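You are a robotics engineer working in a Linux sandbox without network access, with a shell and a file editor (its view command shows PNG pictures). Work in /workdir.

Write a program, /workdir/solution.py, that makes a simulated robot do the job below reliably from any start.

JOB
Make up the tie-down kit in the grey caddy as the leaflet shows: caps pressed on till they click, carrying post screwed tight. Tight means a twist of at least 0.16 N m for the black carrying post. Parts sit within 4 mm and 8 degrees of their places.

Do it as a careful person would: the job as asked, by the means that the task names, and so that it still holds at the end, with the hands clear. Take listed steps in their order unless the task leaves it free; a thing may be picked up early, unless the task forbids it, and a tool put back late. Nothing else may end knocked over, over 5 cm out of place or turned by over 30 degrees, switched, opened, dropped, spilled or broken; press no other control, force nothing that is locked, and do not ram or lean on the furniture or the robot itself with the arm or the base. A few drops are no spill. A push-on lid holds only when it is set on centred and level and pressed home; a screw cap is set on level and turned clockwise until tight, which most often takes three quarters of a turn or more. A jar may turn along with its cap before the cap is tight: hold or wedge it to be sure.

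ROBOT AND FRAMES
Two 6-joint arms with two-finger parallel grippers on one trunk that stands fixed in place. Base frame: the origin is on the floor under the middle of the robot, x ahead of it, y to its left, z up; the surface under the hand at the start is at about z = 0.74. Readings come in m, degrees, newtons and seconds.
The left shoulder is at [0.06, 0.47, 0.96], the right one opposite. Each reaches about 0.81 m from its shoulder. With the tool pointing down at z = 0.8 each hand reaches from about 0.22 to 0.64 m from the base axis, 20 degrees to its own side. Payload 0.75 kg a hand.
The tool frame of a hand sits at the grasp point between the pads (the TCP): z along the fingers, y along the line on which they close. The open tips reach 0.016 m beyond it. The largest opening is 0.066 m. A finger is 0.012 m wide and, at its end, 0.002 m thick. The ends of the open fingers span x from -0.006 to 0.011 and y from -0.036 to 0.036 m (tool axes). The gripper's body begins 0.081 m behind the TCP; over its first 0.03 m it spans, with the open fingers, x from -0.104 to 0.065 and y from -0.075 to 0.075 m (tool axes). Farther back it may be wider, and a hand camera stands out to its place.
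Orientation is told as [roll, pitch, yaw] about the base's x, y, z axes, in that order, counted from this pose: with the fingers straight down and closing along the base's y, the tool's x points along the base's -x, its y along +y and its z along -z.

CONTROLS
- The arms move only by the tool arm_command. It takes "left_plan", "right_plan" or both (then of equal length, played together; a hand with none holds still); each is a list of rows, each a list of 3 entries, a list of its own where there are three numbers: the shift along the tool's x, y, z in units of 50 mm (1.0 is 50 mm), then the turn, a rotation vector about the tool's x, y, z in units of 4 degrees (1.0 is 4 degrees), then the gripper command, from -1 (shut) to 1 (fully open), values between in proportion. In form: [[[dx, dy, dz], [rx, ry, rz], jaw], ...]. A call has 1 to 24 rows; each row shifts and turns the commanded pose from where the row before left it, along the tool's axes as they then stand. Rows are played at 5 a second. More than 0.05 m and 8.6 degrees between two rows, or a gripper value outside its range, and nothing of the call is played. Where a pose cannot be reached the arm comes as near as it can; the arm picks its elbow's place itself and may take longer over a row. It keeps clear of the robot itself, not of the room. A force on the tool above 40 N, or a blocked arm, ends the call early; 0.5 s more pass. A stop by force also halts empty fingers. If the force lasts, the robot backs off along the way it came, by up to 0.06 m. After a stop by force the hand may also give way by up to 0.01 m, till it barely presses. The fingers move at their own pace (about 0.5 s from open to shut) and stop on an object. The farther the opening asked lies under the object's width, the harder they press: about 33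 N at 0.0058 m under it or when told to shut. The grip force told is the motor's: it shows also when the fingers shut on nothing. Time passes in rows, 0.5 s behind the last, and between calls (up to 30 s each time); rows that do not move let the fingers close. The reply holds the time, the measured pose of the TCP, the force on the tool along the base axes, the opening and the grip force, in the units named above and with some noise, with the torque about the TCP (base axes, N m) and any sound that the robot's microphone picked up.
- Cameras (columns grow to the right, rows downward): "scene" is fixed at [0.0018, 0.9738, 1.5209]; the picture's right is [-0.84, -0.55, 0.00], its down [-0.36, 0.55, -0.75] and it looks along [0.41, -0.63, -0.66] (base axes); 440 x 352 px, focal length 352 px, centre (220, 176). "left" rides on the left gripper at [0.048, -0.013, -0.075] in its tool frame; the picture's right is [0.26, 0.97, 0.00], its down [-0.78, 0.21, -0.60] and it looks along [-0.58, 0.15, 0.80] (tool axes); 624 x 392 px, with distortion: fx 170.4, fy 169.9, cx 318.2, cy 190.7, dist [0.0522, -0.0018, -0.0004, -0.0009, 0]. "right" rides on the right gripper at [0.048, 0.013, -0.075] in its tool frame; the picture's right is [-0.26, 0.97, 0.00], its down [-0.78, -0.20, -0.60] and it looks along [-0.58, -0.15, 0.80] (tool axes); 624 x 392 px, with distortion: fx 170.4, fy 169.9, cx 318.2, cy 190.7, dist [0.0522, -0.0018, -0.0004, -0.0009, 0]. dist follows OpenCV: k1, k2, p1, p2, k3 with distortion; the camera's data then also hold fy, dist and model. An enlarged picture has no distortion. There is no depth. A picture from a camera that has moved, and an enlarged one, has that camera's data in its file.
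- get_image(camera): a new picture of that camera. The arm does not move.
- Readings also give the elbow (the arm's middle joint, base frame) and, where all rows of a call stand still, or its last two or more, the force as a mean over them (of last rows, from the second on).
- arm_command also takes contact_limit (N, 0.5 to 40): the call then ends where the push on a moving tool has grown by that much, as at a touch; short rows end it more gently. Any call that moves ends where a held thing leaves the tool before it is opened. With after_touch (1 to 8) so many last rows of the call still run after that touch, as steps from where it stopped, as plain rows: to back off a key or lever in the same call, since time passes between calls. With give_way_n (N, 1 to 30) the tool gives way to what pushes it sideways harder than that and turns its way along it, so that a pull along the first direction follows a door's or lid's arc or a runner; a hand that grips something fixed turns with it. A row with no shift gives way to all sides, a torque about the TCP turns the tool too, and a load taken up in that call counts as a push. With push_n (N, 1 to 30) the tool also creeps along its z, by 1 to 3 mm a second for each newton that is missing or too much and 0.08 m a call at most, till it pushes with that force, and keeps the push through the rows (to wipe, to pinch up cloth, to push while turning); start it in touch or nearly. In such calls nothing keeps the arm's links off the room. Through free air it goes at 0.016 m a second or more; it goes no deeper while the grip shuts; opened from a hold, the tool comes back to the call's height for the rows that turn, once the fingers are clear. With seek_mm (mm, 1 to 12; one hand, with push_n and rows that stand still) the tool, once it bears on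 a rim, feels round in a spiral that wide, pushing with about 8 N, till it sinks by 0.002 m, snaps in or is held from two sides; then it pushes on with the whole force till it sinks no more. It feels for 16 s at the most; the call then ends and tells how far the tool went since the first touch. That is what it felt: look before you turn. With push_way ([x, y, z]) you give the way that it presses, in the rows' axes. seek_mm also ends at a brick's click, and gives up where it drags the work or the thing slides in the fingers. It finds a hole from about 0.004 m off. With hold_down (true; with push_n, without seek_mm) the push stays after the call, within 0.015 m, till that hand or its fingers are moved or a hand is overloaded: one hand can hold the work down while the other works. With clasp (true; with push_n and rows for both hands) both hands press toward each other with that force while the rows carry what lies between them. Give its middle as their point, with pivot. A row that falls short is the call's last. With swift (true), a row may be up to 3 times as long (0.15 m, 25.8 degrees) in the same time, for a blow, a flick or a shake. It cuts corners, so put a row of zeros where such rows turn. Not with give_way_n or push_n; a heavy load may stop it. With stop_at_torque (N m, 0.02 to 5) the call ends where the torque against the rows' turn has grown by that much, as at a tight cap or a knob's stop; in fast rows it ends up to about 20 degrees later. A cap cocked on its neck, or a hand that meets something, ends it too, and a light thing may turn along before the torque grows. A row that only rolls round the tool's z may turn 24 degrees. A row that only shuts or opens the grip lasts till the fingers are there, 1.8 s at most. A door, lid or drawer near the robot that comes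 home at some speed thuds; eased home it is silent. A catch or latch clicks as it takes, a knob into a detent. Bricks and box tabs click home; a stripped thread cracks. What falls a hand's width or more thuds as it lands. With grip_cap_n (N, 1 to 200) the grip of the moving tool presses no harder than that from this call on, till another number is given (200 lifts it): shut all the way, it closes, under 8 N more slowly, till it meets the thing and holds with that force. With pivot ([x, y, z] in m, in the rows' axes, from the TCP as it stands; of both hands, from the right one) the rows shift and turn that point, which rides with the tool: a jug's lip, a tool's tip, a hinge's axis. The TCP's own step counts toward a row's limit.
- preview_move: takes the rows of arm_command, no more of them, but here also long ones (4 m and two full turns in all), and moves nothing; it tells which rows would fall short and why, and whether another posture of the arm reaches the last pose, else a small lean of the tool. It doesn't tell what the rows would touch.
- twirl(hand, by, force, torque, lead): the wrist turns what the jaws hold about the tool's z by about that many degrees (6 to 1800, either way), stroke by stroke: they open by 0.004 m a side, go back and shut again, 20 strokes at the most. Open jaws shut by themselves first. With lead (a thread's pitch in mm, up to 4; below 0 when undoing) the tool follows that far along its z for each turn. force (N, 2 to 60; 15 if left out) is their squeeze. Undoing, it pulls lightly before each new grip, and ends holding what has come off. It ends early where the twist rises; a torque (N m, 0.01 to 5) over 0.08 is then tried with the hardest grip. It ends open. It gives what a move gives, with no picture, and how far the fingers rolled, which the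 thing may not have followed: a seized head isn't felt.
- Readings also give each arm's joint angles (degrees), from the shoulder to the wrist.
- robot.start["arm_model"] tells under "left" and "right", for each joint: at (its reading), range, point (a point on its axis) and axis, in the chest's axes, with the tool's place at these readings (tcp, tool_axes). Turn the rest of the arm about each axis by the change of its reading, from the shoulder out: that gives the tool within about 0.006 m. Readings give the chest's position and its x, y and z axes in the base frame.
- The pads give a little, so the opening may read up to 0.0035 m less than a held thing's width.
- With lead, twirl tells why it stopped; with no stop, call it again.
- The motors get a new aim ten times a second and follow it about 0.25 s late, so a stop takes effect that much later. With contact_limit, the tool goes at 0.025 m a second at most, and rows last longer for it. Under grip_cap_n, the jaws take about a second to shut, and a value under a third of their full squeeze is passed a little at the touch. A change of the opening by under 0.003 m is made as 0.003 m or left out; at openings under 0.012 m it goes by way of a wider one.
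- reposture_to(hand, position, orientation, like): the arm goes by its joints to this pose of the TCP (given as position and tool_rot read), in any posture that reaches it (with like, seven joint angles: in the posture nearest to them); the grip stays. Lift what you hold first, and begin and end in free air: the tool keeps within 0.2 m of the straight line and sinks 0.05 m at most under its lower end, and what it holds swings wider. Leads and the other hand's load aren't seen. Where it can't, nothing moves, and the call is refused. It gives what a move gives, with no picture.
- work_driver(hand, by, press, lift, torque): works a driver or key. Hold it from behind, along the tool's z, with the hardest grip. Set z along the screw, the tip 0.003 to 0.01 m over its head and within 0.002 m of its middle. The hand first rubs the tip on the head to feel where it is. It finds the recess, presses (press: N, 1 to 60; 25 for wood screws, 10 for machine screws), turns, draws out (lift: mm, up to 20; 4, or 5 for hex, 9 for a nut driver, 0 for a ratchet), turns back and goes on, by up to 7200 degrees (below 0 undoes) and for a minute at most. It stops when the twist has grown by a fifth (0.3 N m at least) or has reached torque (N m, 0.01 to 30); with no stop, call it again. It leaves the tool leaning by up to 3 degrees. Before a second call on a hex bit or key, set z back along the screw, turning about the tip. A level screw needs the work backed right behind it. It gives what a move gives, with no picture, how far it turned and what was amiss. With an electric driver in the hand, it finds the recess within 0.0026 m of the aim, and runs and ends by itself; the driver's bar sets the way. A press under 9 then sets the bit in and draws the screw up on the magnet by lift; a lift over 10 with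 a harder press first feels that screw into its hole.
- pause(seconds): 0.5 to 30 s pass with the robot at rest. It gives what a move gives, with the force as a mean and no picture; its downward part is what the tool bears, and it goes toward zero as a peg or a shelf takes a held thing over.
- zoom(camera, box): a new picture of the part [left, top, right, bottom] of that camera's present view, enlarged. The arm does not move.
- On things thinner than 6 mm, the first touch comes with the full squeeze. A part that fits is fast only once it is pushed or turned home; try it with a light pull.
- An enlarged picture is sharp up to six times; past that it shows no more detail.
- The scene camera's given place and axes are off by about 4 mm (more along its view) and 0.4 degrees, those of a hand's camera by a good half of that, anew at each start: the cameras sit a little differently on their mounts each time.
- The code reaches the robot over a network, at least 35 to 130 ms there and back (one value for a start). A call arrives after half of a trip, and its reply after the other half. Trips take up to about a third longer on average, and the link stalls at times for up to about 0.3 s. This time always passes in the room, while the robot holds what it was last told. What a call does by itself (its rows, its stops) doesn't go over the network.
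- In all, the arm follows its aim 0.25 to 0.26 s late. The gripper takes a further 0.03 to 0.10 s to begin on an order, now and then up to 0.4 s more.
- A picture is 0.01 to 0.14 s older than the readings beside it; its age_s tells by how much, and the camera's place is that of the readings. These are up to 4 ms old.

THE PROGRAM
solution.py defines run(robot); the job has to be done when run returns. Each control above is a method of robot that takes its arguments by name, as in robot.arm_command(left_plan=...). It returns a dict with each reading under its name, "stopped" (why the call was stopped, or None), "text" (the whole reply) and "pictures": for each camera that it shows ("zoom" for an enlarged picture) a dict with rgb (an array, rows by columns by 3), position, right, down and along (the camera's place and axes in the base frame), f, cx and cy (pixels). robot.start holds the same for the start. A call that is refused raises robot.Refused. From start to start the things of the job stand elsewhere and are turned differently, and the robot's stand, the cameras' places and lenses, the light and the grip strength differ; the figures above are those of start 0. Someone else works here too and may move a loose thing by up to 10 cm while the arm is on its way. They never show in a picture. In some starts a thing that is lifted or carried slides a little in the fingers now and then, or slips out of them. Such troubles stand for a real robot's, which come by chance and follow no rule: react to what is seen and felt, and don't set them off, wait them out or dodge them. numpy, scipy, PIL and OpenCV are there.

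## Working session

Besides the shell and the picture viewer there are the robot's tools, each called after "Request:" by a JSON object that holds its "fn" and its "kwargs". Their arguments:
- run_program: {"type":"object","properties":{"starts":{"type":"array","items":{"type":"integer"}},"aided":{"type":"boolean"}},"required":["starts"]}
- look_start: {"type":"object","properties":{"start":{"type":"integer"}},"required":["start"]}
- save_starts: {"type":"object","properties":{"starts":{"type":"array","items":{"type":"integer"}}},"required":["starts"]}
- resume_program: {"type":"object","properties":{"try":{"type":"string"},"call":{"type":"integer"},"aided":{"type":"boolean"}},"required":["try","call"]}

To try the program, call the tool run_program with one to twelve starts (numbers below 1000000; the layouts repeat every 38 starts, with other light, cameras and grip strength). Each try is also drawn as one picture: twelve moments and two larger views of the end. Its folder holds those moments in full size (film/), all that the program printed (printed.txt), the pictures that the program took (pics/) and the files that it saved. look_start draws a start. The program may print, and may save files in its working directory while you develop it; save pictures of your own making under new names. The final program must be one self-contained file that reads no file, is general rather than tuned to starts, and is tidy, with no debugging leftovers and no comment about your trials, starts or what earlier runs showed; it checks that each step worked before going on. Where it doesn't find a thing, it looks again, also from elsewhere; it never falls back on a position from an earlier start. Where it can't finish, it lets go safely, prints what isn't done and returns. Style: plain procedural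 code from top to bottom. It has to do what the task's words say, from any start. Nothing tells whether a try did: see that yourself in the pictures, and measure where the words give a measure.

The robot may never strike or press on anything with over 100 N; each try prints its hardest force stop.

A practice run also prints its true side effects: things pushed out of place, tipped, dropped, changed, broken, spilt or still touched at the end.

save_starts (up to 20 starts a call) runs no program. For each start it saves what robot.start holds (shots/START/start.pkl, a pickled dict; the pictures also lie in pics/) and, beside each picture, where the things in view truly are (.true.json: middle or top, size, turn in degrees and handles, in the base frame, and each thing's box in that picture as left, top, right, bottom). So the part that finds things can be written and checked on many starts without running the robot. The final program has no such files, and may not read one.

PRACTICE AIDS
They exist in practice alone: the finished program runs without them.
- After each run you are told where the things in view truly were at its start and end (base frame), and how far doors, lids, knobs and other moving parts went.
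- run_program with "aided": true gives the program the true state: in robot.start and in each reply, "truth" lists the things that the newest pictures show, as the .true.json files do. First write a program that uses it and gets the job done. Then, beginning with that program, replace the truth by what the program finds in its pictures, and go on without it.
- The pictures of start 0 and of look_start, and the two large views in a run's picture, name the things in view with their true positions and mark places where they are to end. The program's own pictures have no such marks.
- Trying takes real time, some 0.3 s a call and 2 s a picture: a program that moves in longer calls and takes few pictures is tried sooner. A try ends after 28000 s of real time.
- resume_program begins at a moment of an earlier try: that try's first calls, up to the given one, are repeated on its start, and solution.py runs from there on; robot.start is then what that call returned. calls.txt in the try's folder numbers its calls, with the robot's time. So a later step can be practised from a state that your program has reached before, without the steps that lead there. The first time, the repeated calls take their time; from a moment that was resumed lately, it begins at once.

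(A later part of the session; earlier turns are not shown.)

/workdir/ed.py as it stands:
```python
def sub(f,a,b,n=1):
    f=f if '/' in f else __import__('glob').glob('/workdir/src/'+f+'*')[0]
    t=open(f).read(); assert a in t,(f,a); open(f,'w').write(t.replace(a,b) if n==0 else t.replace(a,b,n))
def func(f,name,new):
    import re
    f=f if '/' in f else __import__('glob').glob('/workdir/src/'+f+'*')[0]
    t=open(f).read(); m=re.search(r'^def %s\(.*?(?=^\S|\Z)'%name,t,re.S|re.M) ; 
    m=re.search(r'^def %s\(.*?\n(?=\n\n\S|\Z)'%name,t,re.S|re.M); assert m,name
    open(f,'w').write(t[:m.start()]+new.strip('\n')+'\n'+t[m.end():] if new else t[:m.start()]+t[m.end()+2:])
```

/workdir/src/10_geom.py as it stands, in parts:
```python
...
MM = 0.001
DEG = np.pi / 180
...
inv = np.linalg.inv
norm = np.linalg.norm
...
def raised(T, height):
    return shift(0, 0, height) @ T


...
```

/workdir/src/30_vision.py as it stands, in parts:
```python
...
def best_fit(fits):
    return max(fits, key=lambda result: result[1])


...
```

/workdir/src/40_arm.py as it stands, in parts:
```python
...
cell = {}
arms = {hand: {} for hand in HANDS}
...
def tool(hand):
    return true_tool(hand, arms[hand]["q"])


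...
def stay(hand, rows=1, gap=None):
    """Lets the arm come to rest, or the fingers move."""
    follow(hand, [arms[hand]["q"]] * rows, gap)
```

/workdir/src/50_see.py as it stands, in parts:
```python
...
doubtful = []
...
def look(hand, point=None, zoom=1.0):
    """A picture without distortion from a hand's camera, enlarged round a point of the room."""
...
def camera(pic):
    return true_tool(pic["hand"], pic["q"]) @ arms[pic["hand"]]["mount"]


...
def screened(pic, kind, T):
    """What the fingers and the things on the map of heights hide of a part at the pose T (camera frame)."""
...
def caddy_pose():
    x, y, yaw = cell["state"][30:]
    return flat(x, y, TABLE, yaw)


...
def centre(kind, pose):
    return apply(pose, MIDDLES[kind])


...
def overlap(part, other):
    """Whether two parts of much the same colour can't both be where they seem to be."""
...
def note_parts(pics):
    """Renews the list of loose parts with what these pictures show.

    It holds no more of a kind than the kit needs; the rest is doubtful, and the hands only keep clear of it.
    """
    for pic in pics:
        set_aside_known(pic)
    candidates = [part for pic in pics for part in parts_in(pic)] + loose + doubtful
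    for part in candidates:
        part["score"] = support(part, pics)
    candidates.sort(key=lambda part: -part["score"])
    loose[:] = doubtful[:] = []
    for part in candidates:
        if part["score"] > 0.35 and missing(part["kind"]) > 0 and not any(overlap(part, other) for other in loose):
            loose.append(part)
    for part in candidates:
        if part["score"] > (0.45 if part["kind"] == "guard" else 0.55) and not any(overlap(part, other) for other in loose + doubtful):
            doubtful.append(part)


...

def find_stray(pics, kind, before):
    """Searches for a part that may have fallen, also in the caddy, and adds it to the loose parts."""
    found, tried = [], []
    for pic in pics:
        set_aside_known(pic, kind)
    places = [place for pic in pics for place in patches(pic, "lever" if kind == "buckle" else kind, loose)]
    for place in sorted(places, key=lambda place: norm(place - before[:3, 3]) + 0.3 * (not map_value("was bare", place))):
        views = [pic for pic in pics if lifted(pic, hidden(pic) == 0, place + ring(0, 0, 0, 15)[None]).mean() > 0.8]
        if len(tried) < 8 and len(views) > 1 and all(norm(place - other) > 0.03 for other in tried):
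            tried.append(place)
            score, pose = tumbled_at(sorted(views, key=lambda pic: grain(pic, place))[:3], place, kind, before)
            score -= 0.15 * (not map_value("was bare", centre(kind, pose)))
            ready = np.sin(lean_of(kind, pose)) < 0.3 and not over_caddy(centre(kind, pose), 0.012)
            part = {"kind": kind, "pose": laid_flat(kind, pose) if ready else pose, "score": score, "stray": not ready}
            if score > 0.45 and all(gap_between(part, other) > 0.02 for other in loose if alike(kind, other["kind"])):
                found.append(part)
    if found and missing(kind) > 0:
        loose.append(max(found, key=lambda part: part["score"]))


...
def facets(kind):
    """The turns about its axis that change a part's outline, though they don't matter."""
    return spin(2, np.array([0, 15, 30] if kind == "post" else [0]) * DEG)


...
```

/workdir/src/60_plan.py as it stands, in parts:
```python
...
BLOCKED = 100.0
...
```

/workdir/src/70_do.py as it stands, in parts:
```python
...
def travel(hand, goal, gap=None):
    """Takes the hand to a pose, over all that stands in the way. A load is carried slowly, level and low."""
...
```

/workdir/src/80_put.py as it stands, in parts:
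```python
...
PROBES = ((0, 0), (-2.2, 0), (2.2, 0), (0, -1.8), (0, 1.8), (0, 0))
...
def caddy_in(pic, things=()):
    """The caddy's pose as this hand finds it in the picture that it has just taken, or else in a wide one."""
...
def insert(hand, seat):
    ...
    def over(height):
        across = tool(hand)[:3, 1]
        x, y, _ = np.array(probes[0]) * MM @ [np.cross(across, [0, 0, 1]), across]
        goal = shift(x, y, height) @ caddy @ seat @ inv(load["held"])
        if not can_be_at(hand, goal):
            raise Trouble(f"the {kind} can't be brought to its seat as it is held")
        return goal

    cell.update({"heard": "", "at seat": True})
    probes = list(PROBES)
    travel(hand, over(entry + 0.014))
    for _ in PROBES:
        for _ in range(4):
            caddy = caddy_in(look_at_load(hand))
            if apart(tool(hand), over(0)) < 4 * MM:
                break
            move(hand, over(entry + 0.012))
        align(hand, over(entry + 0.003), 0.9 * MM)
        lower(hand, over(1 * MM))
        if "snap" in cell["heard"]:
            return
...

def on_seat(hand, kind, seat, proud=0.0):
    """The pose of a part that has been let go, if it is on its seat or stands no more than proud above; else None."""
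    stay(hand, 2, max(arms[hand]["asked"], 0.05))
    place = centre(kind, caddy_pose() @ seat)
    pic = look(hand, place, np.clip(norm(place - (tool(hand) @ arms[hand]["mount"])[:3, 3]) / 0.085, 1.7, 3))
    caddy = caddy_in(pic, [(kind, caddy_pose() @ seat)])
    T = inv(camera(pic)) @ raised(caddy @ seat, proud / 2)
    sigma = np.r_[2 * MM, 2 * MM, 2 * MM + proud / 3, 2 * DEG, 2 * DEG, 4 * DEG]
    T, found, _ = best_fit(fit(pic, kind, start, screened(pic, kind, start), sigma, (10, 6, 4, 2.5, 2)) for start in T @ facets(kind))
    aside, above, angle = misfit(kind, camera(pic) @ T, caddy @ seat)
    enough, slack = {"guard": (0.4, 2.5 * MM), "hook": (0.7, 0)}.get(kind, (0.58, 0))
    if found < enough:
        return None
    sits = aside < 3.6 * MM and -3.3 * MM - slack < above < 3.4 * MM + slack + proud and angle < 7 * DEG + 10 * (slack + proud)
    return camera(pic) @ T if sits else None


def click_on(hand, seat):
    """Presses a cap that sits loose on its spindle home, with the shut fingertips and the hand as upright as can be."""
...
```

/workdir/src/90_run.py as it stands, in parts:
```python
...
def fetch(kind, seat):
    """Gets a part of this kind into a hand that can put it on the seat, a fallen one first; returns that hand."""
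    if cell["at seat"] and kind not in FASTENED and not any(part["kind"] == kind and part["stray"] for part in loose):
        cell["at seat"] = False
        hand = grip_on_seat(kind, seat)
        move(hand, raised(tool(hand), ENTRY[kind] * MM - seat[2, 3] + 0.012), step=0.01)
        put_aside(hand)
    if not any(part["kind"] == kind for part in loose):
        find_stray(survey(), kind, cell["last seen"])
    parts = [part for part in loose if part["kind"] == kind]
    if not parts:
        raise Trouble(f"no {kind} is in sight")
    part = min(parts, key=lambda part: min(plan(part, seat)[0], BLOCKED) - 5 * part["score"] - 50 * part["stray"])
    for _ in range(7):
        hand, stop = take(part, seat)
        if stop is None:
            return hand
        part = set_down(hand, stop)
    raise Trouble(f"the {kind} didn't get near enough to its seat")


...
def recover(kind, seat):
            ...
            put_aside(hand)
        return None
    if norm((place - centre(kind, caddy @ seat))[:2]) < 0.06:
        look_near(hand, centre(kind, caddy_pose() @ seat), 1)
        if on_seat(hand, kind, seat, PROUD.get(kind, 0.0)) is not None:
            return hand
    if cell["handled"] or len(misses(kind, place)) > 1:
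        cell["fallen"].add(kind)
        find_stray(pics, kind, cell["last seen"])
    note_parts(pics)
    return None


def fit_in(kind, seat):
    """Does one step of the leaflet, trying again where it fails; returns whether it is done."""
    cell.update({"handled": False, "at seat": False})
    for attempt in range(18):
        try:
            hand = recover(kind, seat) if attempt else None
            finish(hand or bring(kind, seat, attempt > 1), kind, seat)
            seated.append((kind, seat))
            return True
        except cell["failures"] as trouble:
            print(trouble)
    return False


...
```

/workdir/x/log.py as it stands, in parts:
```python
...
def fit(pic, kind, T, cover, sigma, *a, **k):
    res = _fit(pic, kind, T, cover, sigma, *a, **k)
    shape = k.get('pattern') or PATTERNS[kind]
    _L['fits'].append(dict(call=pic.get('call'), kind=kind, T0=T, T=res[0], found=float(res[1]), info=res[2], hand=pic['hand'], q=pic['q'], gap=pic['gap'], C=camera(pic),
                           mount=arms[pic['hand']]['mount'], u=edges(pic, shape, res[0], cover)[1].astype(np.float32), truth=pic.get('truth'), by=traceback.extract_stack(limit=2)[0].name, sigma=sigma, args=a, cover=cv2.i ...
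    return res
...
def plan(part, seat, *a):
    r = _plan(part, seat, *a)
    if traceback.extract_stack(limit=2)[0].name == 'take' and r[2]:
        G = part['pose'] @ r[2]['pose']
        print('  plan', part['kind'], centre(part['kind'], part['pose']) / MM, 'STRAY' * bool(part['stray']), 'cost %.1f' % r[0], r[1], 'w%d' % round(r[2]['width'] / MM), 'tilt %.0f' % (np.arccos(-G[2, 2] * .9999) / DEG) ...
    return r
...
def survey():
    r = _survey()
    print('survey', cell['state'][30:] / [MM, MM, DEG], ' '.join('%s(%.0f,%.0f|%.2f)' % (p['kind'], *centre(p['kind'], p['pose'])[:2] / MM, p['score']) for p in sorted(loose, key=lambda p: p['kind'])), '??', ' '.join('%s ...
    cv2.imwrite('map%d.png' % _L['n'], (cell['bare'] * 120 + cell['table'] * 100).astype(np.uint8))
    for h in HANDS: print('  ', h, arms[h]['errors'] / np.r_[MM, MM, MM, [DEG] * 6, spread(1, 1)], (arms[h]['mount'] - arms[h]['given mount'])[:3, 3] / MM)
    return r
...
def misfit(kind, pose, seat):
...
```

```bash
cd /workdir; cp -r src src_bak9; cat t83.py; cat ed.py; cat off.py; cat x/log.py; cat tr.py
```

```text
# on_seat variants for buckles: t83.py PREFIX
exec(open('off.py').read())
np.set_printoptions(precision=1,suppress=True,linewidth=200)
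R=[]
for d in sorted(glob.glob('runs/'+sys.argv[1]+'*')):
    run=os.path.basename(d); L=loadL(run); k=0
    for c,P in L['pics'].items():
        if P['by'][-1]!='on_seat' or len(P['seated'])>3 or k>7: continue
        k+=1; pic=restore(run,c); seat=SEATS[len(seated)][1]; draw_heights()
        F=[f for f in L['fits'] if f['call']==c and f['kind']=='caddy']
        if not F: continue
        caddy=camera(pic)@F[-1]['T']; T=inv(camera(pic))@caddy@seat
        sigma=np.r_[2*MM,2*MM,2*MM,2*DEG,2*DEG,4*DEG]; row=[]
        ribs=grown(paint(pic,blank(pic),[prism(r,20) for r in RIBS_AND_PEGS[:4]],inv(camera(pic))@caddy),3)
        for kind,extra,reach in (('buckle',0,(10,6,4,2.5,2)),('buckle',ribs,(10,6,4,2.5,2)),('lever',0,(10,6,4,2.5,2))):
            T1,f,_=fit(pic,kind,T,screened(pic,kind,T)|extra,sigma,reach); dd=offset(T,T1)/spread(1,1); row+=[f,*dd[:3],norm(dd[3:])]
        R.append(row)
        if norm(row[1:3])>2.5 or norm(row[6:8])>2.5 or norm(row[11:13])>2.5 or min(row[::5])<.62: print(run[9:],c,np.array(row[:5]),np.array(row[5:10]),np.array(row[10:]))
R=np.array(R); print(len(R)); np.set_printoptions(precision=2)
for q in (2,50,98): print(q,np.percentile(R,q,0).reshape(3,5).tolist().__repr__()[:0],*np.percentile(R,q,0).reshape(3,5))
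def sub(f,a,b,n=1):
    f=f if '/' in f else __import__('glob').glob('/workdir/src/'+f+'*')[0]
    t=open(f).read(); assert a in t,(f,a); open(f,'w').write(t.replace(a,b) if n==0 else t.replace(a,b,n))
def func(f,name,new):
    import re
    f=f if '/' in f else __import__('glob').glob('/workdir/src/'+f+'*')[0]
    t=open(f).read(); m=re.search(r'^def %s\(.*?(?=^\S|\Z)'%name,t,re.S|re.M) ; 
    m=re.search(r'^def %s\(.*?\n(?=\n\n\S|\Z)'%name,t,re.S|re.M); assert m,name
    open(f,'w').write(t[:m.start()]+new.strip('\n')+'\n'+t[m.end():] if new else t[:m.start()]+t[m.end()+2:])
exec(open('/workdir/vl.py').read().split("if __name__")[0])
import copy,functools,time
loadL=functools.lru_cache(3)(loadL)
NAME={'hook':'hook','blue strap':'blue','yellow':'yellow','cap':'cap','guard':'guard','buckle':'buckle','post':'post','caddy':'caddy'}
def restore(run,call,image=True):
    L=loadL(run); call=min(L['pics'],key=lambda c:abs(c-call)); P=copy.deepcopy(L['pics'][call]); h=P['hand']
    if 'given mount' not in arms['left']: setup(0)
    cell.update(state=P['state'],covariance=P['cov'].astype(float),bare=L['bare'].copy(),table=L['table'],heard='',misses=[],fallen=set()); cell['was bare']=L['bare'].copy(); cell['bin']=L['bin'] if 'bin' in L else L['table']*0
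    for k,hh in enumerate(HANDS):
        last=([P]+[p for p in L['pics'].values() if p['hand']==hh])[-1]
        arms[hh].update(errors=cell['state'][15*k:15*k+15],mat=last['mat'],mount=last['mount'],load=None,q=last['q'])
    arms[h].update(q=P['q'],gap=P['gap'],load=P['load']); loose[:]=P['loose']; doubtful[:]=P.get('doubtful',[]); seated[:]=P['seated']
    if not image: return P
    p=picof(run,L,call); p.update(hand=h,q=P['q'],gap=P['gap'],load=P['load'],P=P,call=call)
    return p
def truths(p):
    return [([v for k,v in NAME.items() if k in t['name']][0],np.array(t['centre']),t['yaw'],t['tilt']) for t in (p.get('truth') or []) if any(k in t['name'] for k in NAME)]
def calls_by(run,name): return [c for c,P in loadL(run)['pics'].items() if name in P['by']]

# ======================== development harness
import pickle, traceback, builtins, time as _time
np.set_printoptions(precision=1, suppress=True, linewidth=200)
_L = dict(calls=[], fits=[], lag=[], n=0, npic=0, t=0, truth=[], out=[])
def print(*a):
    _L['out'].append('#%d %.0fs ' % (_L['n'], _L['t']) + ' '.join(map(str, a)))
class _Rec:
    def __init__(s, r): s.r = r; s.start = r.start; s.Refused = r.Refused
    def __getattr__(s, name):
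        def f(**k):
            r = getattr(s.r, name)(**k); _L['n'] += 1; _L['t'] = r.get('t', _L['t'])
            if name != 'zoom': _L['last'] = r
            if 'truth' in r: _L['truth'] = r['truth']
            for p in r['pictures'].values(): p['call'] = _L['n']; p['truth'] = r.get('truth')
            _L['calls'].append((name, k, dict(r, pictures={c: {a: b for a, b in p.items() if a != 'rgb'} for c, p in r['pictures'].items()})))
            extra = [x for x in r if not x.startswith(('left', 'right', 'chest')) and x not in ('t', 'text', 'stopped', 'pictures', 'truth')]
            extra = [x for x in extra if x != 'stops so far']
            if name not in ('zoom', 'preview_move') and (extra or r['stopped']): 'force on the tool changed' in str(r['stopped']) and not r.get('heard') or print('   !', name, {x[:60]: str(r[x])[:150] for x in extra if x != 'stops so far'} or '', r['stopped'] if not extra else '')
            return r
        return f
_fit = fit
def fit(pic, kind, T, cover, sigma, *a, **k):
    res = _fit(pic, kind, T, cover, sigma, *a, **k)
    shape = k.get('pattern') or PATTERNS[kind]
    _L['fits'].append(dict(call=pic.get('call'), kind=kind, T0=T, T=res[0], found=float(res[1]), info=res[2], hand=pic['hand'], q=pic['q'], gap=pic['gap'], C=camera(pic),
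                           mount=arms[pic['hand']]['mount'], u=edges(pic, shape, res[0], cover)[1].astype(np.float32), truth=pic.get('truth'), by=traceback.extract_stack(limit=2)[0].name, sigma=sigma, args=a, cover=cv2.imencode('.png', cover)[1]))
    return res
_follow = follow
def follow(hand, path, *a, **k):
    q0 = arms[hand]['q']; r = _follow(hand, path, *a, **k)
    _L['lag'].append(dict(h=hand, call=_L['n'], q0=q0, before=path[-2] if len(path) > 1 else q0, goal=path[-1], q=arms[hand]['q'], aim=arms[hand]['aim'], F=_L['last'][hand + '_force'], opt=k, load=bool(arms[hand]['load']), by=traceback.extract_stack(limit=3)[0].name))
    return r
_plan = plan
def plan(part, seat, *a):
    r = _plan(part, seat, *a)
    if traceback.extract_stack(limit=2)[0].name == 'take' and r[2]:
        G = part['pose'] @ r[2]['pose']
        print('  plan', part['kind'], centre(part['kind'], part['pose']) / MM, 'STRAY' * bool(part['stray']), 'cost %.1f' % r[0], r[1], 'w%d' % round(r[2]['width'] / MM), 'tilt %.0f' % (np.arccos(-G[2, 2] * .9999) / DEG), 'stop', None if r[3] is None else r[3][:2, 3] / MM)
    return r
_survey = survey
def survey():
    r = _survey()
    print('survey', cell['state'][30:] / [MM, MM, DEG], ' '.join('%s(%.0f,%.0f|%.2f)' % (p['kind'], *centre(p['kind'], p['pose'])[:2] / MM, p['score']) for p in sorted(loose, key=lambda p: p['kind'])), '??', ' '.join('%s(%.0f,%.0f|%.2f)' % (p['kind'], *centre(p['kind'], p['pose'])[:2] / MM, p['score']) for p in doubtful))
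    cv2.imwrite('map%d.png' % _L['n'], (cell['bare'] * 120 + cell['table'] * 100).astype(np.uint8))
    for h in HANDS: print('  ', h, arms[h]['errors'] / np.r_[MM, MM, MM, [DEG] * 6, spread(1, 1)], (arms[h]['mount'] - arms[h]['given mount'])[:3, 3] / MM)
    return r
_ta = tumbled_at
def tumbled_at(pics, place, kind, before):
    s, P = _ta(pics, place, kind, before); c = centre(kind, P)
    tr = [(t['centre'], t['yaw'], t['tilt']) for p in pics[:1] for t in p.get('truth') or [] if kind in t['name'] and norm(np.array(t['centre']) - c) < .04]
    print('  stray?', kind, '%.2f' % s, c / MM, 'lean %.0f' % (np.arccos(P[2, 2] * .9999) / DEG), 'in' if over_caddy(c) else 'out', tr[:1])
    return s, P
_lal = look_at_load
def look_at_load(hand, *a):
    h0 = arms[hand]['load']['held']; n = len(_L['fits']); pic = _lal(hand, *a); P = shift(*PINCH)
    d = offset(P, arms[hand]['load']['held'] @ inv(h0) @ P) / spread(1, 1); f = [round(x['found'], 2) for x in _L['fits'][n:]]
    _L.setdefault('held', []).append((_L['n'], arms[hand]['load']['kind'], d, f))
    if norm(d[:3]) > 2.5 or norm(d[3:]) > 4 or max(f) < .5: print('   held moved', d, f)
    return pic
import copy
_look = look
def look(hand, point=None, zoom=1.0):
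    pic = _look(hand, point, zoom); a = arms[hand]
    _L.setdefault('pics', {})[_L['n']] = copy.deepcopy(dict(hand=hand, q=pic['q'], gap=pic['gap'], load=pic['load'], mount=a['mount'], mat=a.get('mat'), state=cell['state'], cov=cell['covariance'].astype(np.float32), point=point, zoom=zoom,
        seated=seated, loose=loose, doubtful=doubtful, last=cell.get('last seen'), by=[f.name for f in traceback.extract_stack(limit=4)[:3]], part=_L.get('part')))
    return pic
_inspect = inspect
def inspect(hand, part):
    _L['part'] = copy.deepcopy(part); r = _inspect(hand, part); _L['part'] = None; return r
_run = run
def run(robot):
    t0 = _time.time(); robot = _Rec(robot)
    try: globals().get('trial', _run)(robot)
    except Exception: print(traceback.format_exc())
    _L.update(final=_L['truth'], nseated=len(seated), caddy=caddy_pose(), bare=cell.get('bare'), table=cell.get('table'), bin=cell.get('bin'))
    open('out.txt', 'w').write('\n'.join(_L['out']))
    pickle.dump(_L, open('L.pkl', 'wb'))
    builtins.print('seated', len(seated), 'real s', round(_time.time() - t0), (_L['out'] or [''])[-1][-60:].replace('\n', ' '))
_misfit = misfit
def misfit(kind, pose, seat):
    aside, above, angle = _misfit(kind, pose, seat)
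    if traceback.extract_stack(limit=2)[0].name == 'insert':
        print(f"{kind}: {aside / MM:.1f} mm aside, {above / MM:.1f} mm above, {angle / DEG:.1f} degrees off its seat")
    else:
        found = max(f['found'] for f in _L['fits'][-3:] if f['kind'] == kind)
        print(f"   let go: found {found:.2f} {aside / MM:.1f} mm aside, {above / MM:.1f} mm above, {angle / DEG:.1f} degrees")
    return aside, above, angle
# tr.py RUN...: only the troubles
import sys,re,subprocess
for run in sys.argv[1:]:
    items=subprocess.run(['python3','lg.py',run,'-q'],capture_output=True,text=True).stdout.strip().split(' | ')
    out=[]
    for s in items:
        m=re.match(r'\d+ (\w+): (\S+)a (\S+)z (\S+)d',s)
        if m and float(m[2])<2.5 and float(m[3])<(8 if m[1]=='post' else 4) and float(m[4])<4 or re.match(r"\d+ ! \{'heard': 'snap'\}|\d+ survey|.*torque grew",s): continue
        m=re.match(r'\d+ ok\? (\S+) (\S+)a (\S+)z (\S+)d',s)
        if m and float(m[1])>.55 and float(m[2])<2.6 and abs(float(m[3]))<3 and float(m[4])<5: continue
        out.append(s[:90])
    print(run,' | '.join(out),'\n')
```

```bash
cd /workdir; (ulimit -v 3000000; timeout 550 python3 t83.py 034 | tail -70); python3 tr.py 034_start198 034_start205 | cut -c1-200
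```

```text
192 204 [ 0.9 -0.1 -2.7 -1.   0.5] [ 0.9  0.  -2.4 -0.9  0.7] [ 1.   1.8 -0.7  7.6  5.2]
192 248 [ 0.8  0.8 -0.1 -1.1  0.3] [ 0.8  0.8 -0.1 -1.1  0.3] [ 0.9  2.7 -1.5  7.2  4.7]
195 251 [ 0.9  0.9 -0.7 -0.8  0.5] [ 0.9  0.9 -0.7 -0.8  0.5] [ 0.8  3.2 -2.   7.4  6.9]
198 159 [ 0.9  0.4 -0.7 -0.9  0.7] [ 0.9  0.5 -0.9 -0.9  1.4] [0.7 0.2 2.9 1.6 1.1]
198 232 [ 0.8  0.1 -4.2 -1.1  0.7] [ 0.8  0.2  0.9 -0.9  0.3] [ 0.8  0.4 -0.1  2.1  0.6]
198 253 [ 0.7 -0.1 -4.1 -1.4  0.8] [ 0.8 -0.  -4.2 -1.3  0.7] [0.8 0.3 0.2 1.1 1.6]
198 274 [ 0.7 -0.1 -4.3 -1.4  0.9] [ 0.8 -0.1  1.1 -1.3  0.5] [1.  0.4 3.1 1.4 1.6]
198 295 [ 0.7 -0.  -4.3 -1.3  0.9] [ 0.8 -0.2  1.2 -1.6  0.4] [1.  0.5 3.  1.4 1.5]
198 316 [ 0.7 -0.  -4.4 -1.4  0.6] [ 0.8 -0.  -4.1 -1.3  0.7] [1.  0.5 3.  1.4 1.5]
198 337 [ 0.7 -0.  -4.5 -1.3  0.7] [ 0.8 -0.3  1.1 -1.8  0.3] [1.  0.5 3.  1.4 1.5]
200 247 [ 1.   1.  -0.2 -1.1  0.5] [ 1.   1.1 -0.1 -1.   0.3] [1.  2.8 0.5 8.  4. ]
201 283 [ 0.9 -0.5 -0.1 -1.5  1.1] [ 0.9 -0.5 -0.1 -1.5  1.1] [ 0.8 -0.6  2.9  3.7  1.2]
203 246 [ 0.9  0.6 -0.1 -1.   0.3] [ 0.9  0.6 -0.1 -1.   0.3] [ 0.9  2.5 -1.5  7.7  4. ]
205 280 [ 0.8  1.2 -0.1 -2.   2.7] [ 0.8  1.2 -0.1 -2.   2.7] [0.9 0.1 2.5 2.7 4.8]
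205 332 [ 0.7  1.3 -3.5 -1.7  1. ] [ 0.7  1.6 -1.  -1.5  2.4] [ 0.8  1.3 -0.1  0.7  0.4]
205 383 [ 0.1 -1.1 -3.4 -0.9  0.9] [ 0.1 -1.4 -3.4 -0.1  1.8] [ 0.1 -0.   1.6  0.6  0.3]
47
2  [ 0.64 -1.06 -4.43 -2.14  0.24] [ 0.66 -1.16 -4.09 -2.04  0.24] [ 0.67 -0.94 -1.83  0.58  0.35]
50  [ 0.84 -0.   -0.4  -1.06  0.86] [ 0.83  0.02 -0.07 -1.    0.75] [ 0.97  0.49 -0.07  2.51  1.53]
98  [ 0.95  1.31  1.6  -0.51  2.43] [ 0.95  1.44  1.85 -0.38  2.69] [1.   2.8  3.04 7.69 5.55]
034_start198 232 ok? 0.83 4.3a -1.0z 0.4d | 232 buckle doesn't sit on its seat | 253 ok? 0.71 4.1a -1.4z 0.8d | 253 stray? buckle 0.74 [439 249 755] lean 1 in [([433 236 755], 177, 0)] | 253 stray? bu

034_start205 188 buckle isn't where it was | 226 buckle: 5.2a 1.8z 1.6d | 229 buckle can't be brought to its seat as it is held | 276 buckle: 3.5a 3.9z 2.3d | 332 ok? 0.72 3.8a -1.6z 1.0d | 332 buckle
```

```bash
cd /workdir; sed -n '/^#2[23]/,$p' runs/034_start198/out.txt | cut -c1-220 | head -70
```

```text
#228 375s buckle: 0.2 mm aside, 1.0 mm above, 1.3 degrees off its seat
#232 381s    let go: found 0.83 4.3 mm aside, -1.0 mm above, 0.4 degrees
#232 381s the buckle doesn't sit on its seat
#253 406s    let go: found 0.71 4.1 mm aside, -1.4 mm above, 0.8 degrees
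#253 406s   stray? buckle 0.74 [439. 249. 755.] lean 1 in [([0.433, 0.236, 0.755], 177.0, 0)]
#253 406s   stray? buckle 0.74 [438.2 249.1 755. ] lean 1 in [([0.433, 0.236, 0.755], 177.0, 0)]
#253 406s   stray? buckle 0.48 [506.4 258.8 765. ] lean 90 in [([0.486, 0.236, 0.755], 178.0, 0)]
#253 406s   stray? buckle 0.26 [325.2 271.7 767.7] lean 60 in []
#253 406s   stray? buckle 0.29 [483.8  42.9 760.3] lean 30 out []
#253 406s   stray? buckle 0.46 [358.6  94.2 769. ] lean 45 in []
#253 406s   stray? buckle 0.30 [515.2 107.7 789.1] lean 45 in []
#253 406s   stray? buckle -0.02 [989.1 294.5 747. ] lean 1 out []
#253 406s the buckle's seat is out of reach
#274 460s    let go: found 0.73 4.3 mm aside, -1.4 mm above, 0.9 degrees
#274 460s   stray? buckle 0.36 [465.1 277.9 797. ] lean 105 out []
#274 460s   stray? buckle -0.03 [343.9 277.9 759.7] lean 60 in []
#274 460s   stray? buckle 0.12 [776.5 331.4 757. ] lean 90 out []
#274 460s   stray? buckle -0.02 [981.8 293.3 747. ] lean 1 out []
#274 460s the buckle's seat is out of reach
#295 513s    let go: found 0.74 4.3 mm aside, -1.3 mm above, 0.9 degrees
#295 513s   stray? buckle 0.70 [437.8 249.9 755. ] lean 1 in [([0.433, 0.236, 0.755], 177.0, 0)]
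#295 513s   stray? buckle 0.19 [460.1 278.6 800.5] lean 75 out []
#295 513s   stray? buckle 0.14 [329.2 267.3 767.7] lean 60 in []
#295 513s   stray? buckle 0.33 [482.1  41.4 760.3] lean 30 out []
#295 513s   stray? buckle 0.18 [366.9 144.8 816. ] lean 45 in []
#295 513s   stray? buckle 0.14 [615.1 136.9 789.6] lean 45 in []
#295 513s   stray? buckle 0.10 [682.  63. 747.] lean 1 out []
#295 513s the buckle's seat is out of reach
#316 566s    let go: found 0.75 4.4 mm aside, -1.4 mm above, 0.6 degrees
#316 566s   stray? buckle 0.32 [469.4 278.3 799.2] lean 90 out []
#316 566s   stray? buckle 0.49 [502.  258.9 765. ] lean 90 in [([0.486, 0.236, 0.755], 178.0, 0)]
#316 566s   stray? buckle 0.20 [331.3 270.2 767.7] lean 60 in []
#316 566s   stray? buckle 0.25 [477.7  31.3 754.6] lean 30 out []
#316 566s   stray? buckle -0.02 [977.9 292.3 747. ] lean 1 out []
#316 566s the buckle's seat is out of reach
#337 619s    let go: found 0.75 4.5 mm aside, -1.3 mm above, 0.7 degrees
#337 619s   stray? buckle 0.30 [465.9 277.3 799.4] lean 105 out []
#337 619s   stray? buckle -0.06 [385.9 273.1 784.1] lean 60 in []
#337 619s   stray? buckle 0.20 [612.3 137.5 792.5] lean 45 in []
#337 619s   stray? buckle 0.37 [679.6  48.2 747. ] lean 1 out []
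#337 619s   stray? buckle -0.01 [979.2 291.9 747. ] lean 1 out []
#337 619s the buckle's seat is out of reach
#358 672s    let go: found 0.67 3.9 mm aside, -1.6 mm above, 0.5 degrees
#358 672s   stray? buckle 0.29 [467.7 277.9 799.4] lean 90 out []
#358 672s   stray? buckle 0.45 [505.5 258.4 765. ] lean 90 in [([0.486, 0.236, 0.755], 178.0, 0)]
#358 672s   stray? buckle 0.21 [335.2 269.3 767.7] lean 60 in []
#358 672s   stray? buckle -0.02 [982.2 291.3 747. ] lean 1 out []
#358 672s the buckle's seat is out of reach
#379 724s    let go: found 0.72 4.3 mm aside, -1.4 mm above, 0.7 degrees
#379 724s   stray? buckle 0.72 [438.1 249.2 755. ] lean 1 in [([0.433, 0.236, 0.755], 177.0, 0)]
#379 724s   stray? buckle 0.36 [470.2 278.5 798.6] lean 90 out []
#379 724s   stray? buckle 0.48 [502.3 260.  765. ] lean 90 in [([0.486, 0.236, 0.755], 178.0, 0)]
#379 724s   stray? buckle 0.15 [333.4 263.1 776.6] lean 60 in []
#379 724s   stray? buckle 0.27 [477.6  31.5 754.6] lean 30 out []
#379 724s   stray? buckle 0.43 [356.7  92.2 769. ] lean 45 in []
#379 724s   stray? buckle -0.03 [985.1 293.  747. ] lean 1 out []
#379 724s the buckle's seat is out of reach
#400 777s    let go: found 0.77 4.5 mm aside, -1.2 mm above, 0.8 degrees
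#400 777s   stray? buckle 0.30 [469.4 278.7 797.8] lean 90 out []
#400 777s   stray? buckle 0.22 [334.  269.2 767.7] lean 60 in []
#400 777s   stray? buckle 0.19 [476.7  31.5 754.6] lean 30 out []
#400 777s   stray? buckle 0.45 [348.2  96.6 766.4] lean 45 in []
#400 777s   stray? buckle -0.02 [982.8 292.1 747. ] lean 1 out []
#400 777s the buckle's seat is out of reach
#421 830s    let go: found 0.76 4.5 mm aside, -1.2 mm above, 0.6 degrees
#421 830s   stray? buckle 0.30 [464.7 278.2 797.8] lean 105 out []
#421 830s   stray? buckle 0.17 [341.2 270.2 767.7] lean 60 in []
#421 830s the buckle's seat is out of reach
#442 879s    let go: found 0.71 4.2 mm aside, -1.6 mm above, 0.5 degrees
#442 879s   stray? buckle 0.70 [439. 250. 755.] lean 1 in [([0.433, 0.236, 0.755], 177.0, 0)]
```

```bash
cd /workdir; python3 tr.py $(ls runs | grep ^034) | cut -c1-1100
```

```text
034_start192 170 buckle: 0.2a 0.6z 5.5d | 204 ok? 0.87 2.7a -1.0z 0.5d | 616 ok? 0.89 0.6a 3.6z 0.7d | 707 ok? 0.92 0.3a -3.7z 0.3d | 730 guard: 4.5a 11z 1.8d | 739 guard: 3.5a 3.2z 0.9d | 991 The kit is made up. 

034_start195 473 hook: 1.1a 4.1z 4.0d | 705 ok? 0.98 0.6a -5.1z 1.3d | 727 ok? 0.76 0.8a -3.3z 2.0d | 879 The kit is made up. 

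034_start196 273 buckle: 5.9a 11z 1.1d | 284 buckle: 5.8a 11z 1.0d | 291 buckle: 5.4a 2.1z 1.2d | 301 buckle: 6.7a 11z 0.3d | 309 buckle: 6.0a 2.7z 0.9d | 319 buckle: 5.4a 11z 0.8d | 320 buckle didn't go onto its seat | 437 hook doesn't sit on its seat | 706 grip missed the cap | 721 stray? cap 0.83 [583 309 747] lean 1 out [] | 805 guard: 1.7a 12z 0.4d | 818 guard: 9.3a 15z 2.0d | 831 guard: 11a 17z 3.2d | 845 guard: 0.8a 12z 0.2d | 922 guard: 1.9a 13z 8.5d | 932 guard: 1.1a 4.7z 0.7d | 1073 The kit is made up. 

034_start197 150 buckle: 5.9a 13z 1.1d | 189 buckle: 4.7a 12z 0.8d | 249 buckle: 4.4a 12z 1.2d | 319 ! {'stopped in row 1 (left hand)': 'the held thing left the tool | 320 left arm was stopped in row 1 (left hand): the held thing left the tool | 335 stray? hook 0.84 [463 55 743] lean 1 out [([461 048 744], -92, 0)] | 344 grip missed the hook | 626 ok? 0.86 0.5a 3.2z 0.3d | 676 ok? 0.83 0.4a 3.6z 0.5d | 780 guard: 2.7a 4.3z 1.5d | 918 The kit is made up. 

034_start198 232 ok? 0.83 4.3a -1.0z 0.4d | 232 buckle doesn't sit on its seat | 253 ok? 0.71 4.1a -1.4z 0.8d | 253 stray? buckle 0.74 [439 249 755] lean 1 in [([433 236 755], 177, 0)] | 253 stray? buckle 0.74 [438 249 755 ] lean 1 in [([433 236 755], 177, 0)] | 253 stray? buckle 0.48 [506 258 765 ] lean 90 in [([486 236 755], 178, 0)] | 253 stray? buckle 0.46 [358 94 769 ] lean 45 in [] | 253 buckle's seat is out of reach | 274 ok? 0.73 4.3a -1.4z 0.9d | 274 buckle's seat is out of reach | 295 ok? 0.74 4.3a -1.3z 0.9d | 295 stray? buckle 0.70 [437 249 755 ] lean 1 in [([433 236 755], 177, 0)] | 295 buckle's seat is out of reach | 316 ok? 0.75 4.4a -1.4z 0.6d | 316 stray? buckle 0.49 [502 258 765 ] lean 90 in [([486 236 755], 178, 0)] | 316 buckle's seat is out of reach | 337 ok? 0.75 4.5a -1.3z 0.7d | 337 buckle's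 seat is out of reach | 358 ok? 0.67 3.9a -1.6z 0.5d | 358 stray? buckle 0.45 [505 258 765 ] lean 90 in [([486 236 755], 178, 0)] | 358 buckle's seat is out of reach | 379 ok? 0.72 4.3a -1.4z 0.7d | 379 stray? buckle 0.72 [438 249 755 ] lean 1 in [([433 236 755], 177, 0)] |

034_start199 257 ! {'stopped in row 4 (right hand)': 'the held thing left the tool | 258 right arm was stopped in row 4 (right hand): the held thing left the tool | 273 stray? buckle 0.80 [385 -446 747 ] lean 1 out [([382, -0.446 747], 4, 0)] | 273 stray? buckle 0.55 [198 -342 832] lean 90 out [] | 423 ! {'stopped in row 7 (right hand)': 'the held thing left the tool | 424 right arm was stopped in row 7 (right hand): the held thing left the tool | 439 stray? hook 0.82 [340 -137 750] lean 15 out [([338, -0.136 744], -98, 0)] | 543 ! {'stopped in row 7 (left hand)': 'the held thing left the tool | 544 left arm was stopped in row 7 (left hand): the held thing left the tool | 559 stray? hook 0.78 [270 80 743] lean 1 out [([268 081 744], 116, 0)] | 568 grip missed the hook | 765 ok? 0.83 0.3a 3.7z 0.3d | 839 guard: 3.1a 3.6z 0.6d | 863 guard: 0.3a 4.1z 0.2d | 912 ok? 0.81 0.4a -3.2z 0.7d | 1027 The kit is made up. 

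034_start200 198 buckle: 3.4a 3.7z 0.8d | 290 buckle: 4.3a 1.3z 2.9d | 337 buckle: 2.8a 8.7z 0.9d | 348 buckle: 2.3a 8.6z 0.4d | 357 buckle: 1.5a 8.6z 0.6d | 367 buckle: 3.3a 4.6z 0.7d | 681 ok? 0.83 0.5a 3.3z 0.1d | 722 ok? 0.90 0.4a 3.1z 0.2d | 783 guard: 2.7a 18z 0.3d | 793 guard: 3.9a 17z 1.1d | 804 guard: 4.6a 13z 15d | 864 guard: 8.9a 13z 9.4d | 876 guard: 4.2a 16z 10d | 889 guard: 4.6a 12z 1.2d | 895 guard can't be brought to its seat as it is held | 921 guard isn't where it was | 936 stray? guard 0.83 [327 152 761 ] lean 90 out [([321 154 761], 120, 90)] | 1088 The kit is made up. 

034_start201 251 buckle: 3.3a 13z 0.5d | 279 buckle: 1.1a 4.0z 1.2d | 542 ok? 0.85 0.6a 3.4z 0.4d | 644 guard: 3.0a 12z 14d | 811 The kit is made up. 

034_start203 188 ! {'stopped in row 4 (right hand)': 'the held thing left the tool | 189 right arm was stopped in row 4 (right hand): the held thing left the tool | 204 stray? buckle 0.76 [443 -313 747 ] lean 1 out [([447, -0.316 747], 9, 0)] | 636 ok? 0.87 0.5a 3.4z 0.5d | 712 guard: 0.2a 4.2z 0.6d | 862 The kit is made up. 

034_start205 188 buckle isn't where it was | 226 buckle: 5.2a 1.8z 1.6d | 229 buckle can't be brought to its seat as it is held | 276 buckle: 3.5a 3.9z 2.3d | 332 ok? 0.72 3.8a -1.6z 1.0d | 332 buckle doesn't sit on its seat | 353 ok? 0.86 1.3a -3.7z 1.5d | 353 stray? buckle 0.61 [355 273 755 ] lean 1 in [([365 266 755], -94, 0)] | 353 stray? buckle 0.64 [356 273 755 ] lean 1 in [([365 266 755], -94, 0)] | 363 ! {'stopped in row 11 (left hand)': 'the held thing left the tool | 364 left arm was stopped in row 11 (left hand): the held thing left the tool | 379 stray? buckle 0.82 [274 274 747 ] lean 1 out [([274 273 747], -116, 0)] | 379 stray? buckle 0.65 [413 502 763 ] lean 45 in [] | 388 grip missed the buckle |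 403 stray? buckle 0.53 [404 499 768] lean 30 in [] | 694 ok? 0.88 0.3a 3.2z 0.4d | 763 guard: 1.6a 21z 0.9d | 775 guard: 1.3a 20z 0.8d | 784 guard: 2.5a 6.9z 0.8d | 811 guard: 2.8a 18z 0.4d | 824 guard: 2.0a 4.2z 0.3d | 852 ok? 0.93 0.9a -3.8z 1.3d | 880 guard: 0.2a 14z 0.2d | 891 guard: 2.8a 15z 0.5d | 901 guard: 1.4a 14z 0.5d | 911 guard: 0.9a 14z 0.5d | 923 guard: 1.0a 14z
```

```bash
cd /workdir; cat > /tmp/e1.py <<'EOF'
from ed import *
func('80','on_seat','''
def on_seat(hand, kind, seat, proud=0.0):
    """The pose of a part that has been let go, if it is on its seat or stands no more than proud above; else None."""
    stay(hand, 2, max(arms[hand]["asked"], 0.05))
    place = centre(kind, caddy_pose() @ seat)
    pic = look(hand, place, np.clip(norm(place - (tool(hand) @ arms[hand]["mount"])[:3, 3]) / 0.085, 1.7, 3))
    caddy = caddy_in(pic, [(kind, caddy_pose() @ seat)])
    starts = inv(camera(pic)) @ raised(caddy @ seat, proud / 2) @ facets(kind)
    sigma = np.r_[2 * MM, 2 * MM, 2 * MM + proud / 3, 2 * DEG, 2 * DEG, 4 * DEG]
    for shape in [kind] + ["lever"] * (kind == "buckle"):
        T, found, _ = best_fit(fit(pic, shape, T, screened(pic, shape, T), sigma, (10, 6, 4, 2.5, 2)) for T in starts)
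        aside, above, angle = misfit(kind, camera(pic) @ T, caddy @ seat)
        enough, slack = {"guard": (0.4, 2.5 * MM), "hook": (0.7, 0), "lever": (0.7, 0)}.get(shape, (0.58, 0))
        level = -3.3 * MM - slack < above < 3.4 * MM + slack + proud and angle < 7 * DEG + 10 * (slack + proud)
        if found >= enough and aside < 3.6 * MM and level:
            return camera(pic) @ T
    return None
''')
sub('80','''    cell.update({"heard": "", "at seat": True})
    probes = list(PROBES)
    travel(hand, over(entry + 0.014))
''','''    probes = list(PROBES)
    travel(hand, over(entry + 0.014))
    cell.update({"heard": "", "at seat": True})
''')
sub('90','''    part = min(parts, key=lambda part: min(plan(part, seat)[0], BLOCKED) - 5 * part["score"] - 50 * part["stray"])
''','''    parts = [part for part in parts if part["stray"]] or parts
    part = min(parts, key=lambda part: min(plan(part, seat)[0], BLOCKED) - 5 * part["score"])
''')
sub('50','''        if part["score"] > (0.45 if part["kind"] == "guard" else 0.55) and not any(overlap(part, other) for other in loose + doubtful):
            doubtful.append(part)
''','''        likely = part["score"] > (0.45 if part["kind"] == "guard" else 0.55) and not part["stray"]
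        if likely and not any(overlap(part, other) for other in loose + doubtful):
            doubtful.append(part)
''')
EOF
PYTHONPATH=. python3 /tmp/e1.py; grep -n '"heard"' src/*.py; grep -h "stray?" runs/03*/out.txt runs/028*/out.txt runs/026*/out.txt | awk '{k=$4; s=$5; t=($0 ~ /\[\]$/)?"ghost":"true"; w=($0 ~ / in /)?"in":"out"; if (s>0.4) print k,w,t,s}' | sort | awk '{key=$1" "$2" "$3; a[key]=a[key]" "$4} END{for(k in a) print k":"a[k]}' | sort | cut -c1-400
```

```text
src/40_arm.py:65:    cell["heard"] += reply.get("heard", "")
src/40_arm.py:190:        if "snap" in cell["heard"] or arm["borne"] > 36 or tool(hand)[2, 3] < touch[2, 3] - 10 * MM:
src/80_put.py:97:    cell.update({"heard": "", "at seat": True})
src/80_put.py:106:        if "snap" in cell["heard"]:
src/80_put.py:141:        if "snap" in cell["heard"]:
src/80_put.py:155:    if "snap" not in cell["heard"]:
buckle in ghost: 0.41 0.42 0.43 0.43 0.45 0.45 0.46 0.46 0.53 0.54 0.57 0.57 0.65
buckle in true: 0.43 0.45 0.46 0.48 0.48 0.49 0.49 0.49 0.61 0.64 0.69 0.70 0.70 0.72 0.72 0.73 0.74 0.74
buckle out ghost: 0.41 0.41 0.42 0.46 0.49 0.52 0.53 0.55 0.55 0.58 0.61 0.65 0.69 0.76 0.80
buckle out true: 0.71 0.71 0.72 0.73 0.73 0.74 0.75 0.76 0.79 0.79 0.80 0.81 0.82 0.83 0.85
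cap out ghost: 0.83
guard out ghost: 0.42 0.43 0.44 0.44 0.45 0.45 0.46 0.46 0.46 0.51 0.51 0.54
guard out true: 0.45 0.47 0.50 0.53 0.74 0.76 0.77 0.79 0.79 0.79 0.81 0.81 0.81 0.81 0.81 0.81 0.81 0.82 0.82 0.83 0.83 0.83 0.83 0.84 0.84 0.84 0.85
hook in true: 0.52
hook out true: 0.42 0.44 0.45 0.46 0.48 0.52 0.54 0.54 0.54 0.55 0.58 0.58 0.59 0.60 0.61 0.61 0.61 0.62 0.63 0.65 0.67 0.68 0.68 0.71 0.71 0.72 0.72 0.72 0.73 0.75 0.76 0.77 0.77 0.77 0.77 0.78 0.79 0.81 0.82 0.82 0.83 0.84 0.85
post out ghost: 0.47 0.47 0.47 0.47 0.52 0.52 0.53 0.54 0.54 0.54 0.54 0.55 0.55 0.56 0.58 0.58 0.59 0.60 0.60 0.60 0.61 0.61 0.61 0.61 0.61 0.63 0.63 0.63 0.64 0.65 0.65 0.65 0.65 0.67 0.67 0.70 0.71 0.72 0.74 0.74 0.75 0.75 0.75 0.75 0.75 0.75 0.76 0.76 0.76 0.76 0.76 0.77 0.77 0.77
yellow out true: 0.72 0.73
```

```bash
cd /workdir; cat > /tmp/e2.py <<'EOF'
from ed import *
sub('80','''    cell.update({"heard": "", "at seat": True})
''','''    cell["at seat"] = True
''')
sub('90','''cell.update({"handled": False, "at seat": False})''','''cell.update({"handled": False, "at seat": False, "heard": ""})''')
sub('50','def find_stray(pics, kind, before):','def find_stray(pics, kind, before, enough):')
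sub('50','if score > 0.45 and all(gap_between','if score > enough and all(gap_between')
sub('90','find_stray(survey(), kind, cell["last seen"])','find_stray(survey(), kind, cell["last seen"], 0.45)')
sub('90','find_stray(pics, kind, cell["last seen"])','find_stray(pics, kind, cell["last seen"], 0.58 if kind in ("buckle", "guard") else 0.45)')
EOF
PYTHONPATH=. python3 /tmp/e2.py; cat t75.py; ls /tmp/x1.py && cat /tmp/x1.py; cat t74.py; cat t81.py t82.py
```

```text
# held guards against the truth: t75.py PREFIX..
exec(open('off.py').read())
if os.environ.get('X'): exec(open(os.environ['X']).read())
E=[]; bad=[]
for pre in sys.argv[1:]:
  for d in sorted(glob.glob('runs/'+pre+'*')):
    run=os.path.basename(d); L=loadL(run)
    for c in calls_by(run,'look_at_load'):
        P=L['pics'][c]
        if not P['load'] or P['load']['kind']!='guard': continue
        p=restore(run,c); draw_heights(); refit_load(p); G=load_pose(p['hand']); cc=centre('guard',G)
        tr=[t for t in truths(p) if t[0]=='guard' and norm(t[1]-cc)<.03]
        if not tr: continue
        lean=np.arccos(min(1,abs(G[2,2])))/DEG; t=tr[0][3]; t=min(t,180-t); E.append((lean-t,(cc-tr[0][1])[2]/MM))
        if abs(lean-t)>4: bad.append('%s:%d %.0f/%.0f'%(run[4:].replace('start',''),c,lean,t))
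E=np.array(E); print(len(E),'lean err median %.1f p90 %.1f'%(np.median(abs(E[:,0])),np.percentile(abs(E[:,0]),90)),'z sd %.1f'%E[:,1].std(),len(bad),' | '.join(bad))
/tmp/x1.py
def guard_strokes2():
    foot = np.array([(21, 21, 0), (-21, 21, 0), (-21, 17, 0), (17, 17, 0), (17, -21, 0), (21, -21, 0)])
    strokes = guard_strokes(); up=np.array([0,0,44.0])
    for a, b in zip(foot, np.roll(foot, -1, 0)):
        outward = np.cross(b - a, [0, 0, 1]) / norm(b - a)
        if norm(b-a)>10:
            if a.min()==-21: strokes.append((a+up,a,outward-[0,0,.06]))
            if b.min()==-21: strokes.append((b,b+up,outward-[0,0,.06]))
    return strokes
PATTERNS['guard']=[],marks(0.6,strokes=guard_strokes2())
# whole pictures with the logged best fits: t74.py run:call ...
exec(open('off.py').read())
ims=[]
for a in sys.argv[1:]:
    run,c=a.split(':'); p=restore(run,int(c)); F=[f for f in loadL(run)['fits'] if f['call']==p['call']]
    best=[max([f for f in F if f['kind']==k],key=lambda f:f['found']) for k in dict.fromkeys(f['kind'] for f in F)]
    im=draw(p,[f['u'][::1 if f['kind']=='caddy' else 3] for f in best]); cv2.putText(im,f"{run[9:]}:{p['call']} "+' '.join('%s %.2f'%(f['kind'],f['found']) for f in best),(3,14),0,.5,(0,255,255),1); ims.append(im)
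tile(ims,2)
# true pose vs believed pose at the looks of insert: t81.py kind PREFIX...
exec(open('off.py').read())
import re
np.set_printoptions(precision=1,suppress=True,linewidth=200)
kind=sys.argv[1]; rows=[]
for pre in sys.argv[2:]:
  for d in sorted(glob.glob('runs/'+pre+'*')):
    run=os.path.basename(d); L=loadL(run)
    after={int(m[1]):(float(m[2]),float(m[3]),float(m[4])) for l in L['out'] for m in [re.match(r'#(\d+) \S+ %s: (\S+) mm aside, (\S+) mm above, (\S+) deg'%kind,l)] if m}
    seen=set()
    for c,(a,z,ang) in after.items():
        cs=[k for k in L['pics'] if k<=c and 'look_at_load' in L['pics'][k]['by']]; c1,c0=cs[-1],cs[-2]; P=L['pics'][c1]; n=len(P['seated'])
        first=n not in seen; seen.add(n); seat=SEATS[n][1]; r=[]
        for cc in (c0,c1):
            T=truths(L['calls'][cc-1][2]['pictures']['zoom']); cad=[t for t in T if t[0]=='caddy']
            if not cad: r.append(np.full(5,np.nan)); continue
            S=flat(*cad[0][1][:2],TABLE,cad[0][2]*DEG)@seat
            k,c_,y,tilt=min([t for t in T if t[0]==kind] or [(0,np.full(3,np.nan),np.nan,np.nan)],key=lambda t:norm(t[1][:2]-S[:2,3])-(t[1][2]*.5))
            r.append(np.r_[(apply(inv(S),c_)-MIDDLES[kind])/MM,wrap((y+180*(kind=='guard'))*DEG-np.arctan2(S[1,0],S[0,0]))/DEG,tilt])
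        G=inv(P['load']['held'])
        rows.append((run[1:3]+run[9:],c1,n,first,P['hand'][0],G[:3,3]/MM,np.arccos(-G[2,2]*.9999)/DEG,np.arctan2(G[1,0],G[0,0])/DEG,a,z,ang,*r))
pickle.dump(rows,open('/tmp/rows_%s.pkl'%kind,'wb'))
F=[r for r in rows if r[3]]
for name,sel in (('ok',[r for r in F if r[9]<6]),('blocked',[r for r in F if r[9]>=6])):
    A=np.array([r[12] for r in sel]); print(name,len(sel),'mean',np.nanmean(A,0),'sd',np.nanstd(A,0))
for r in F:
    if r[9]>=6: print(*r[:3],r[4],'G',r[5],'t%.0f y%.0f'%r[6:8],'| %.1f %.0f %.0f |'%r[8:11],r[11],r[12])
import pickle,sys,numpy as np
np.set_printoptions(precision=1,suppress=True,linewidth=200)
kind=sys.argv[1]; rows=[r for r in pickle.load(open('/tmp/rows_%s.pkl'%kind,'rb')) if r[3]]
import collections; G=collections.defaultdict(list)
for r in rows: G[r[4],int(round(r[7]/90))%4*90].append(r)
for k,v in sorted(G.items()):
    A=np.array([r[11] for r in v]); B=np.array([r[12] for r in v if r[9]<4]); 
    print(k,len(v),'blocked',sum(r[9]>=4 for r in v),'before median',np.nanmedian(A,0),'sd',1.48*np.nanmedian(np.abs(A-np.nanmedian(A,0)),0),'after',np.nanmedian(B,0))
```

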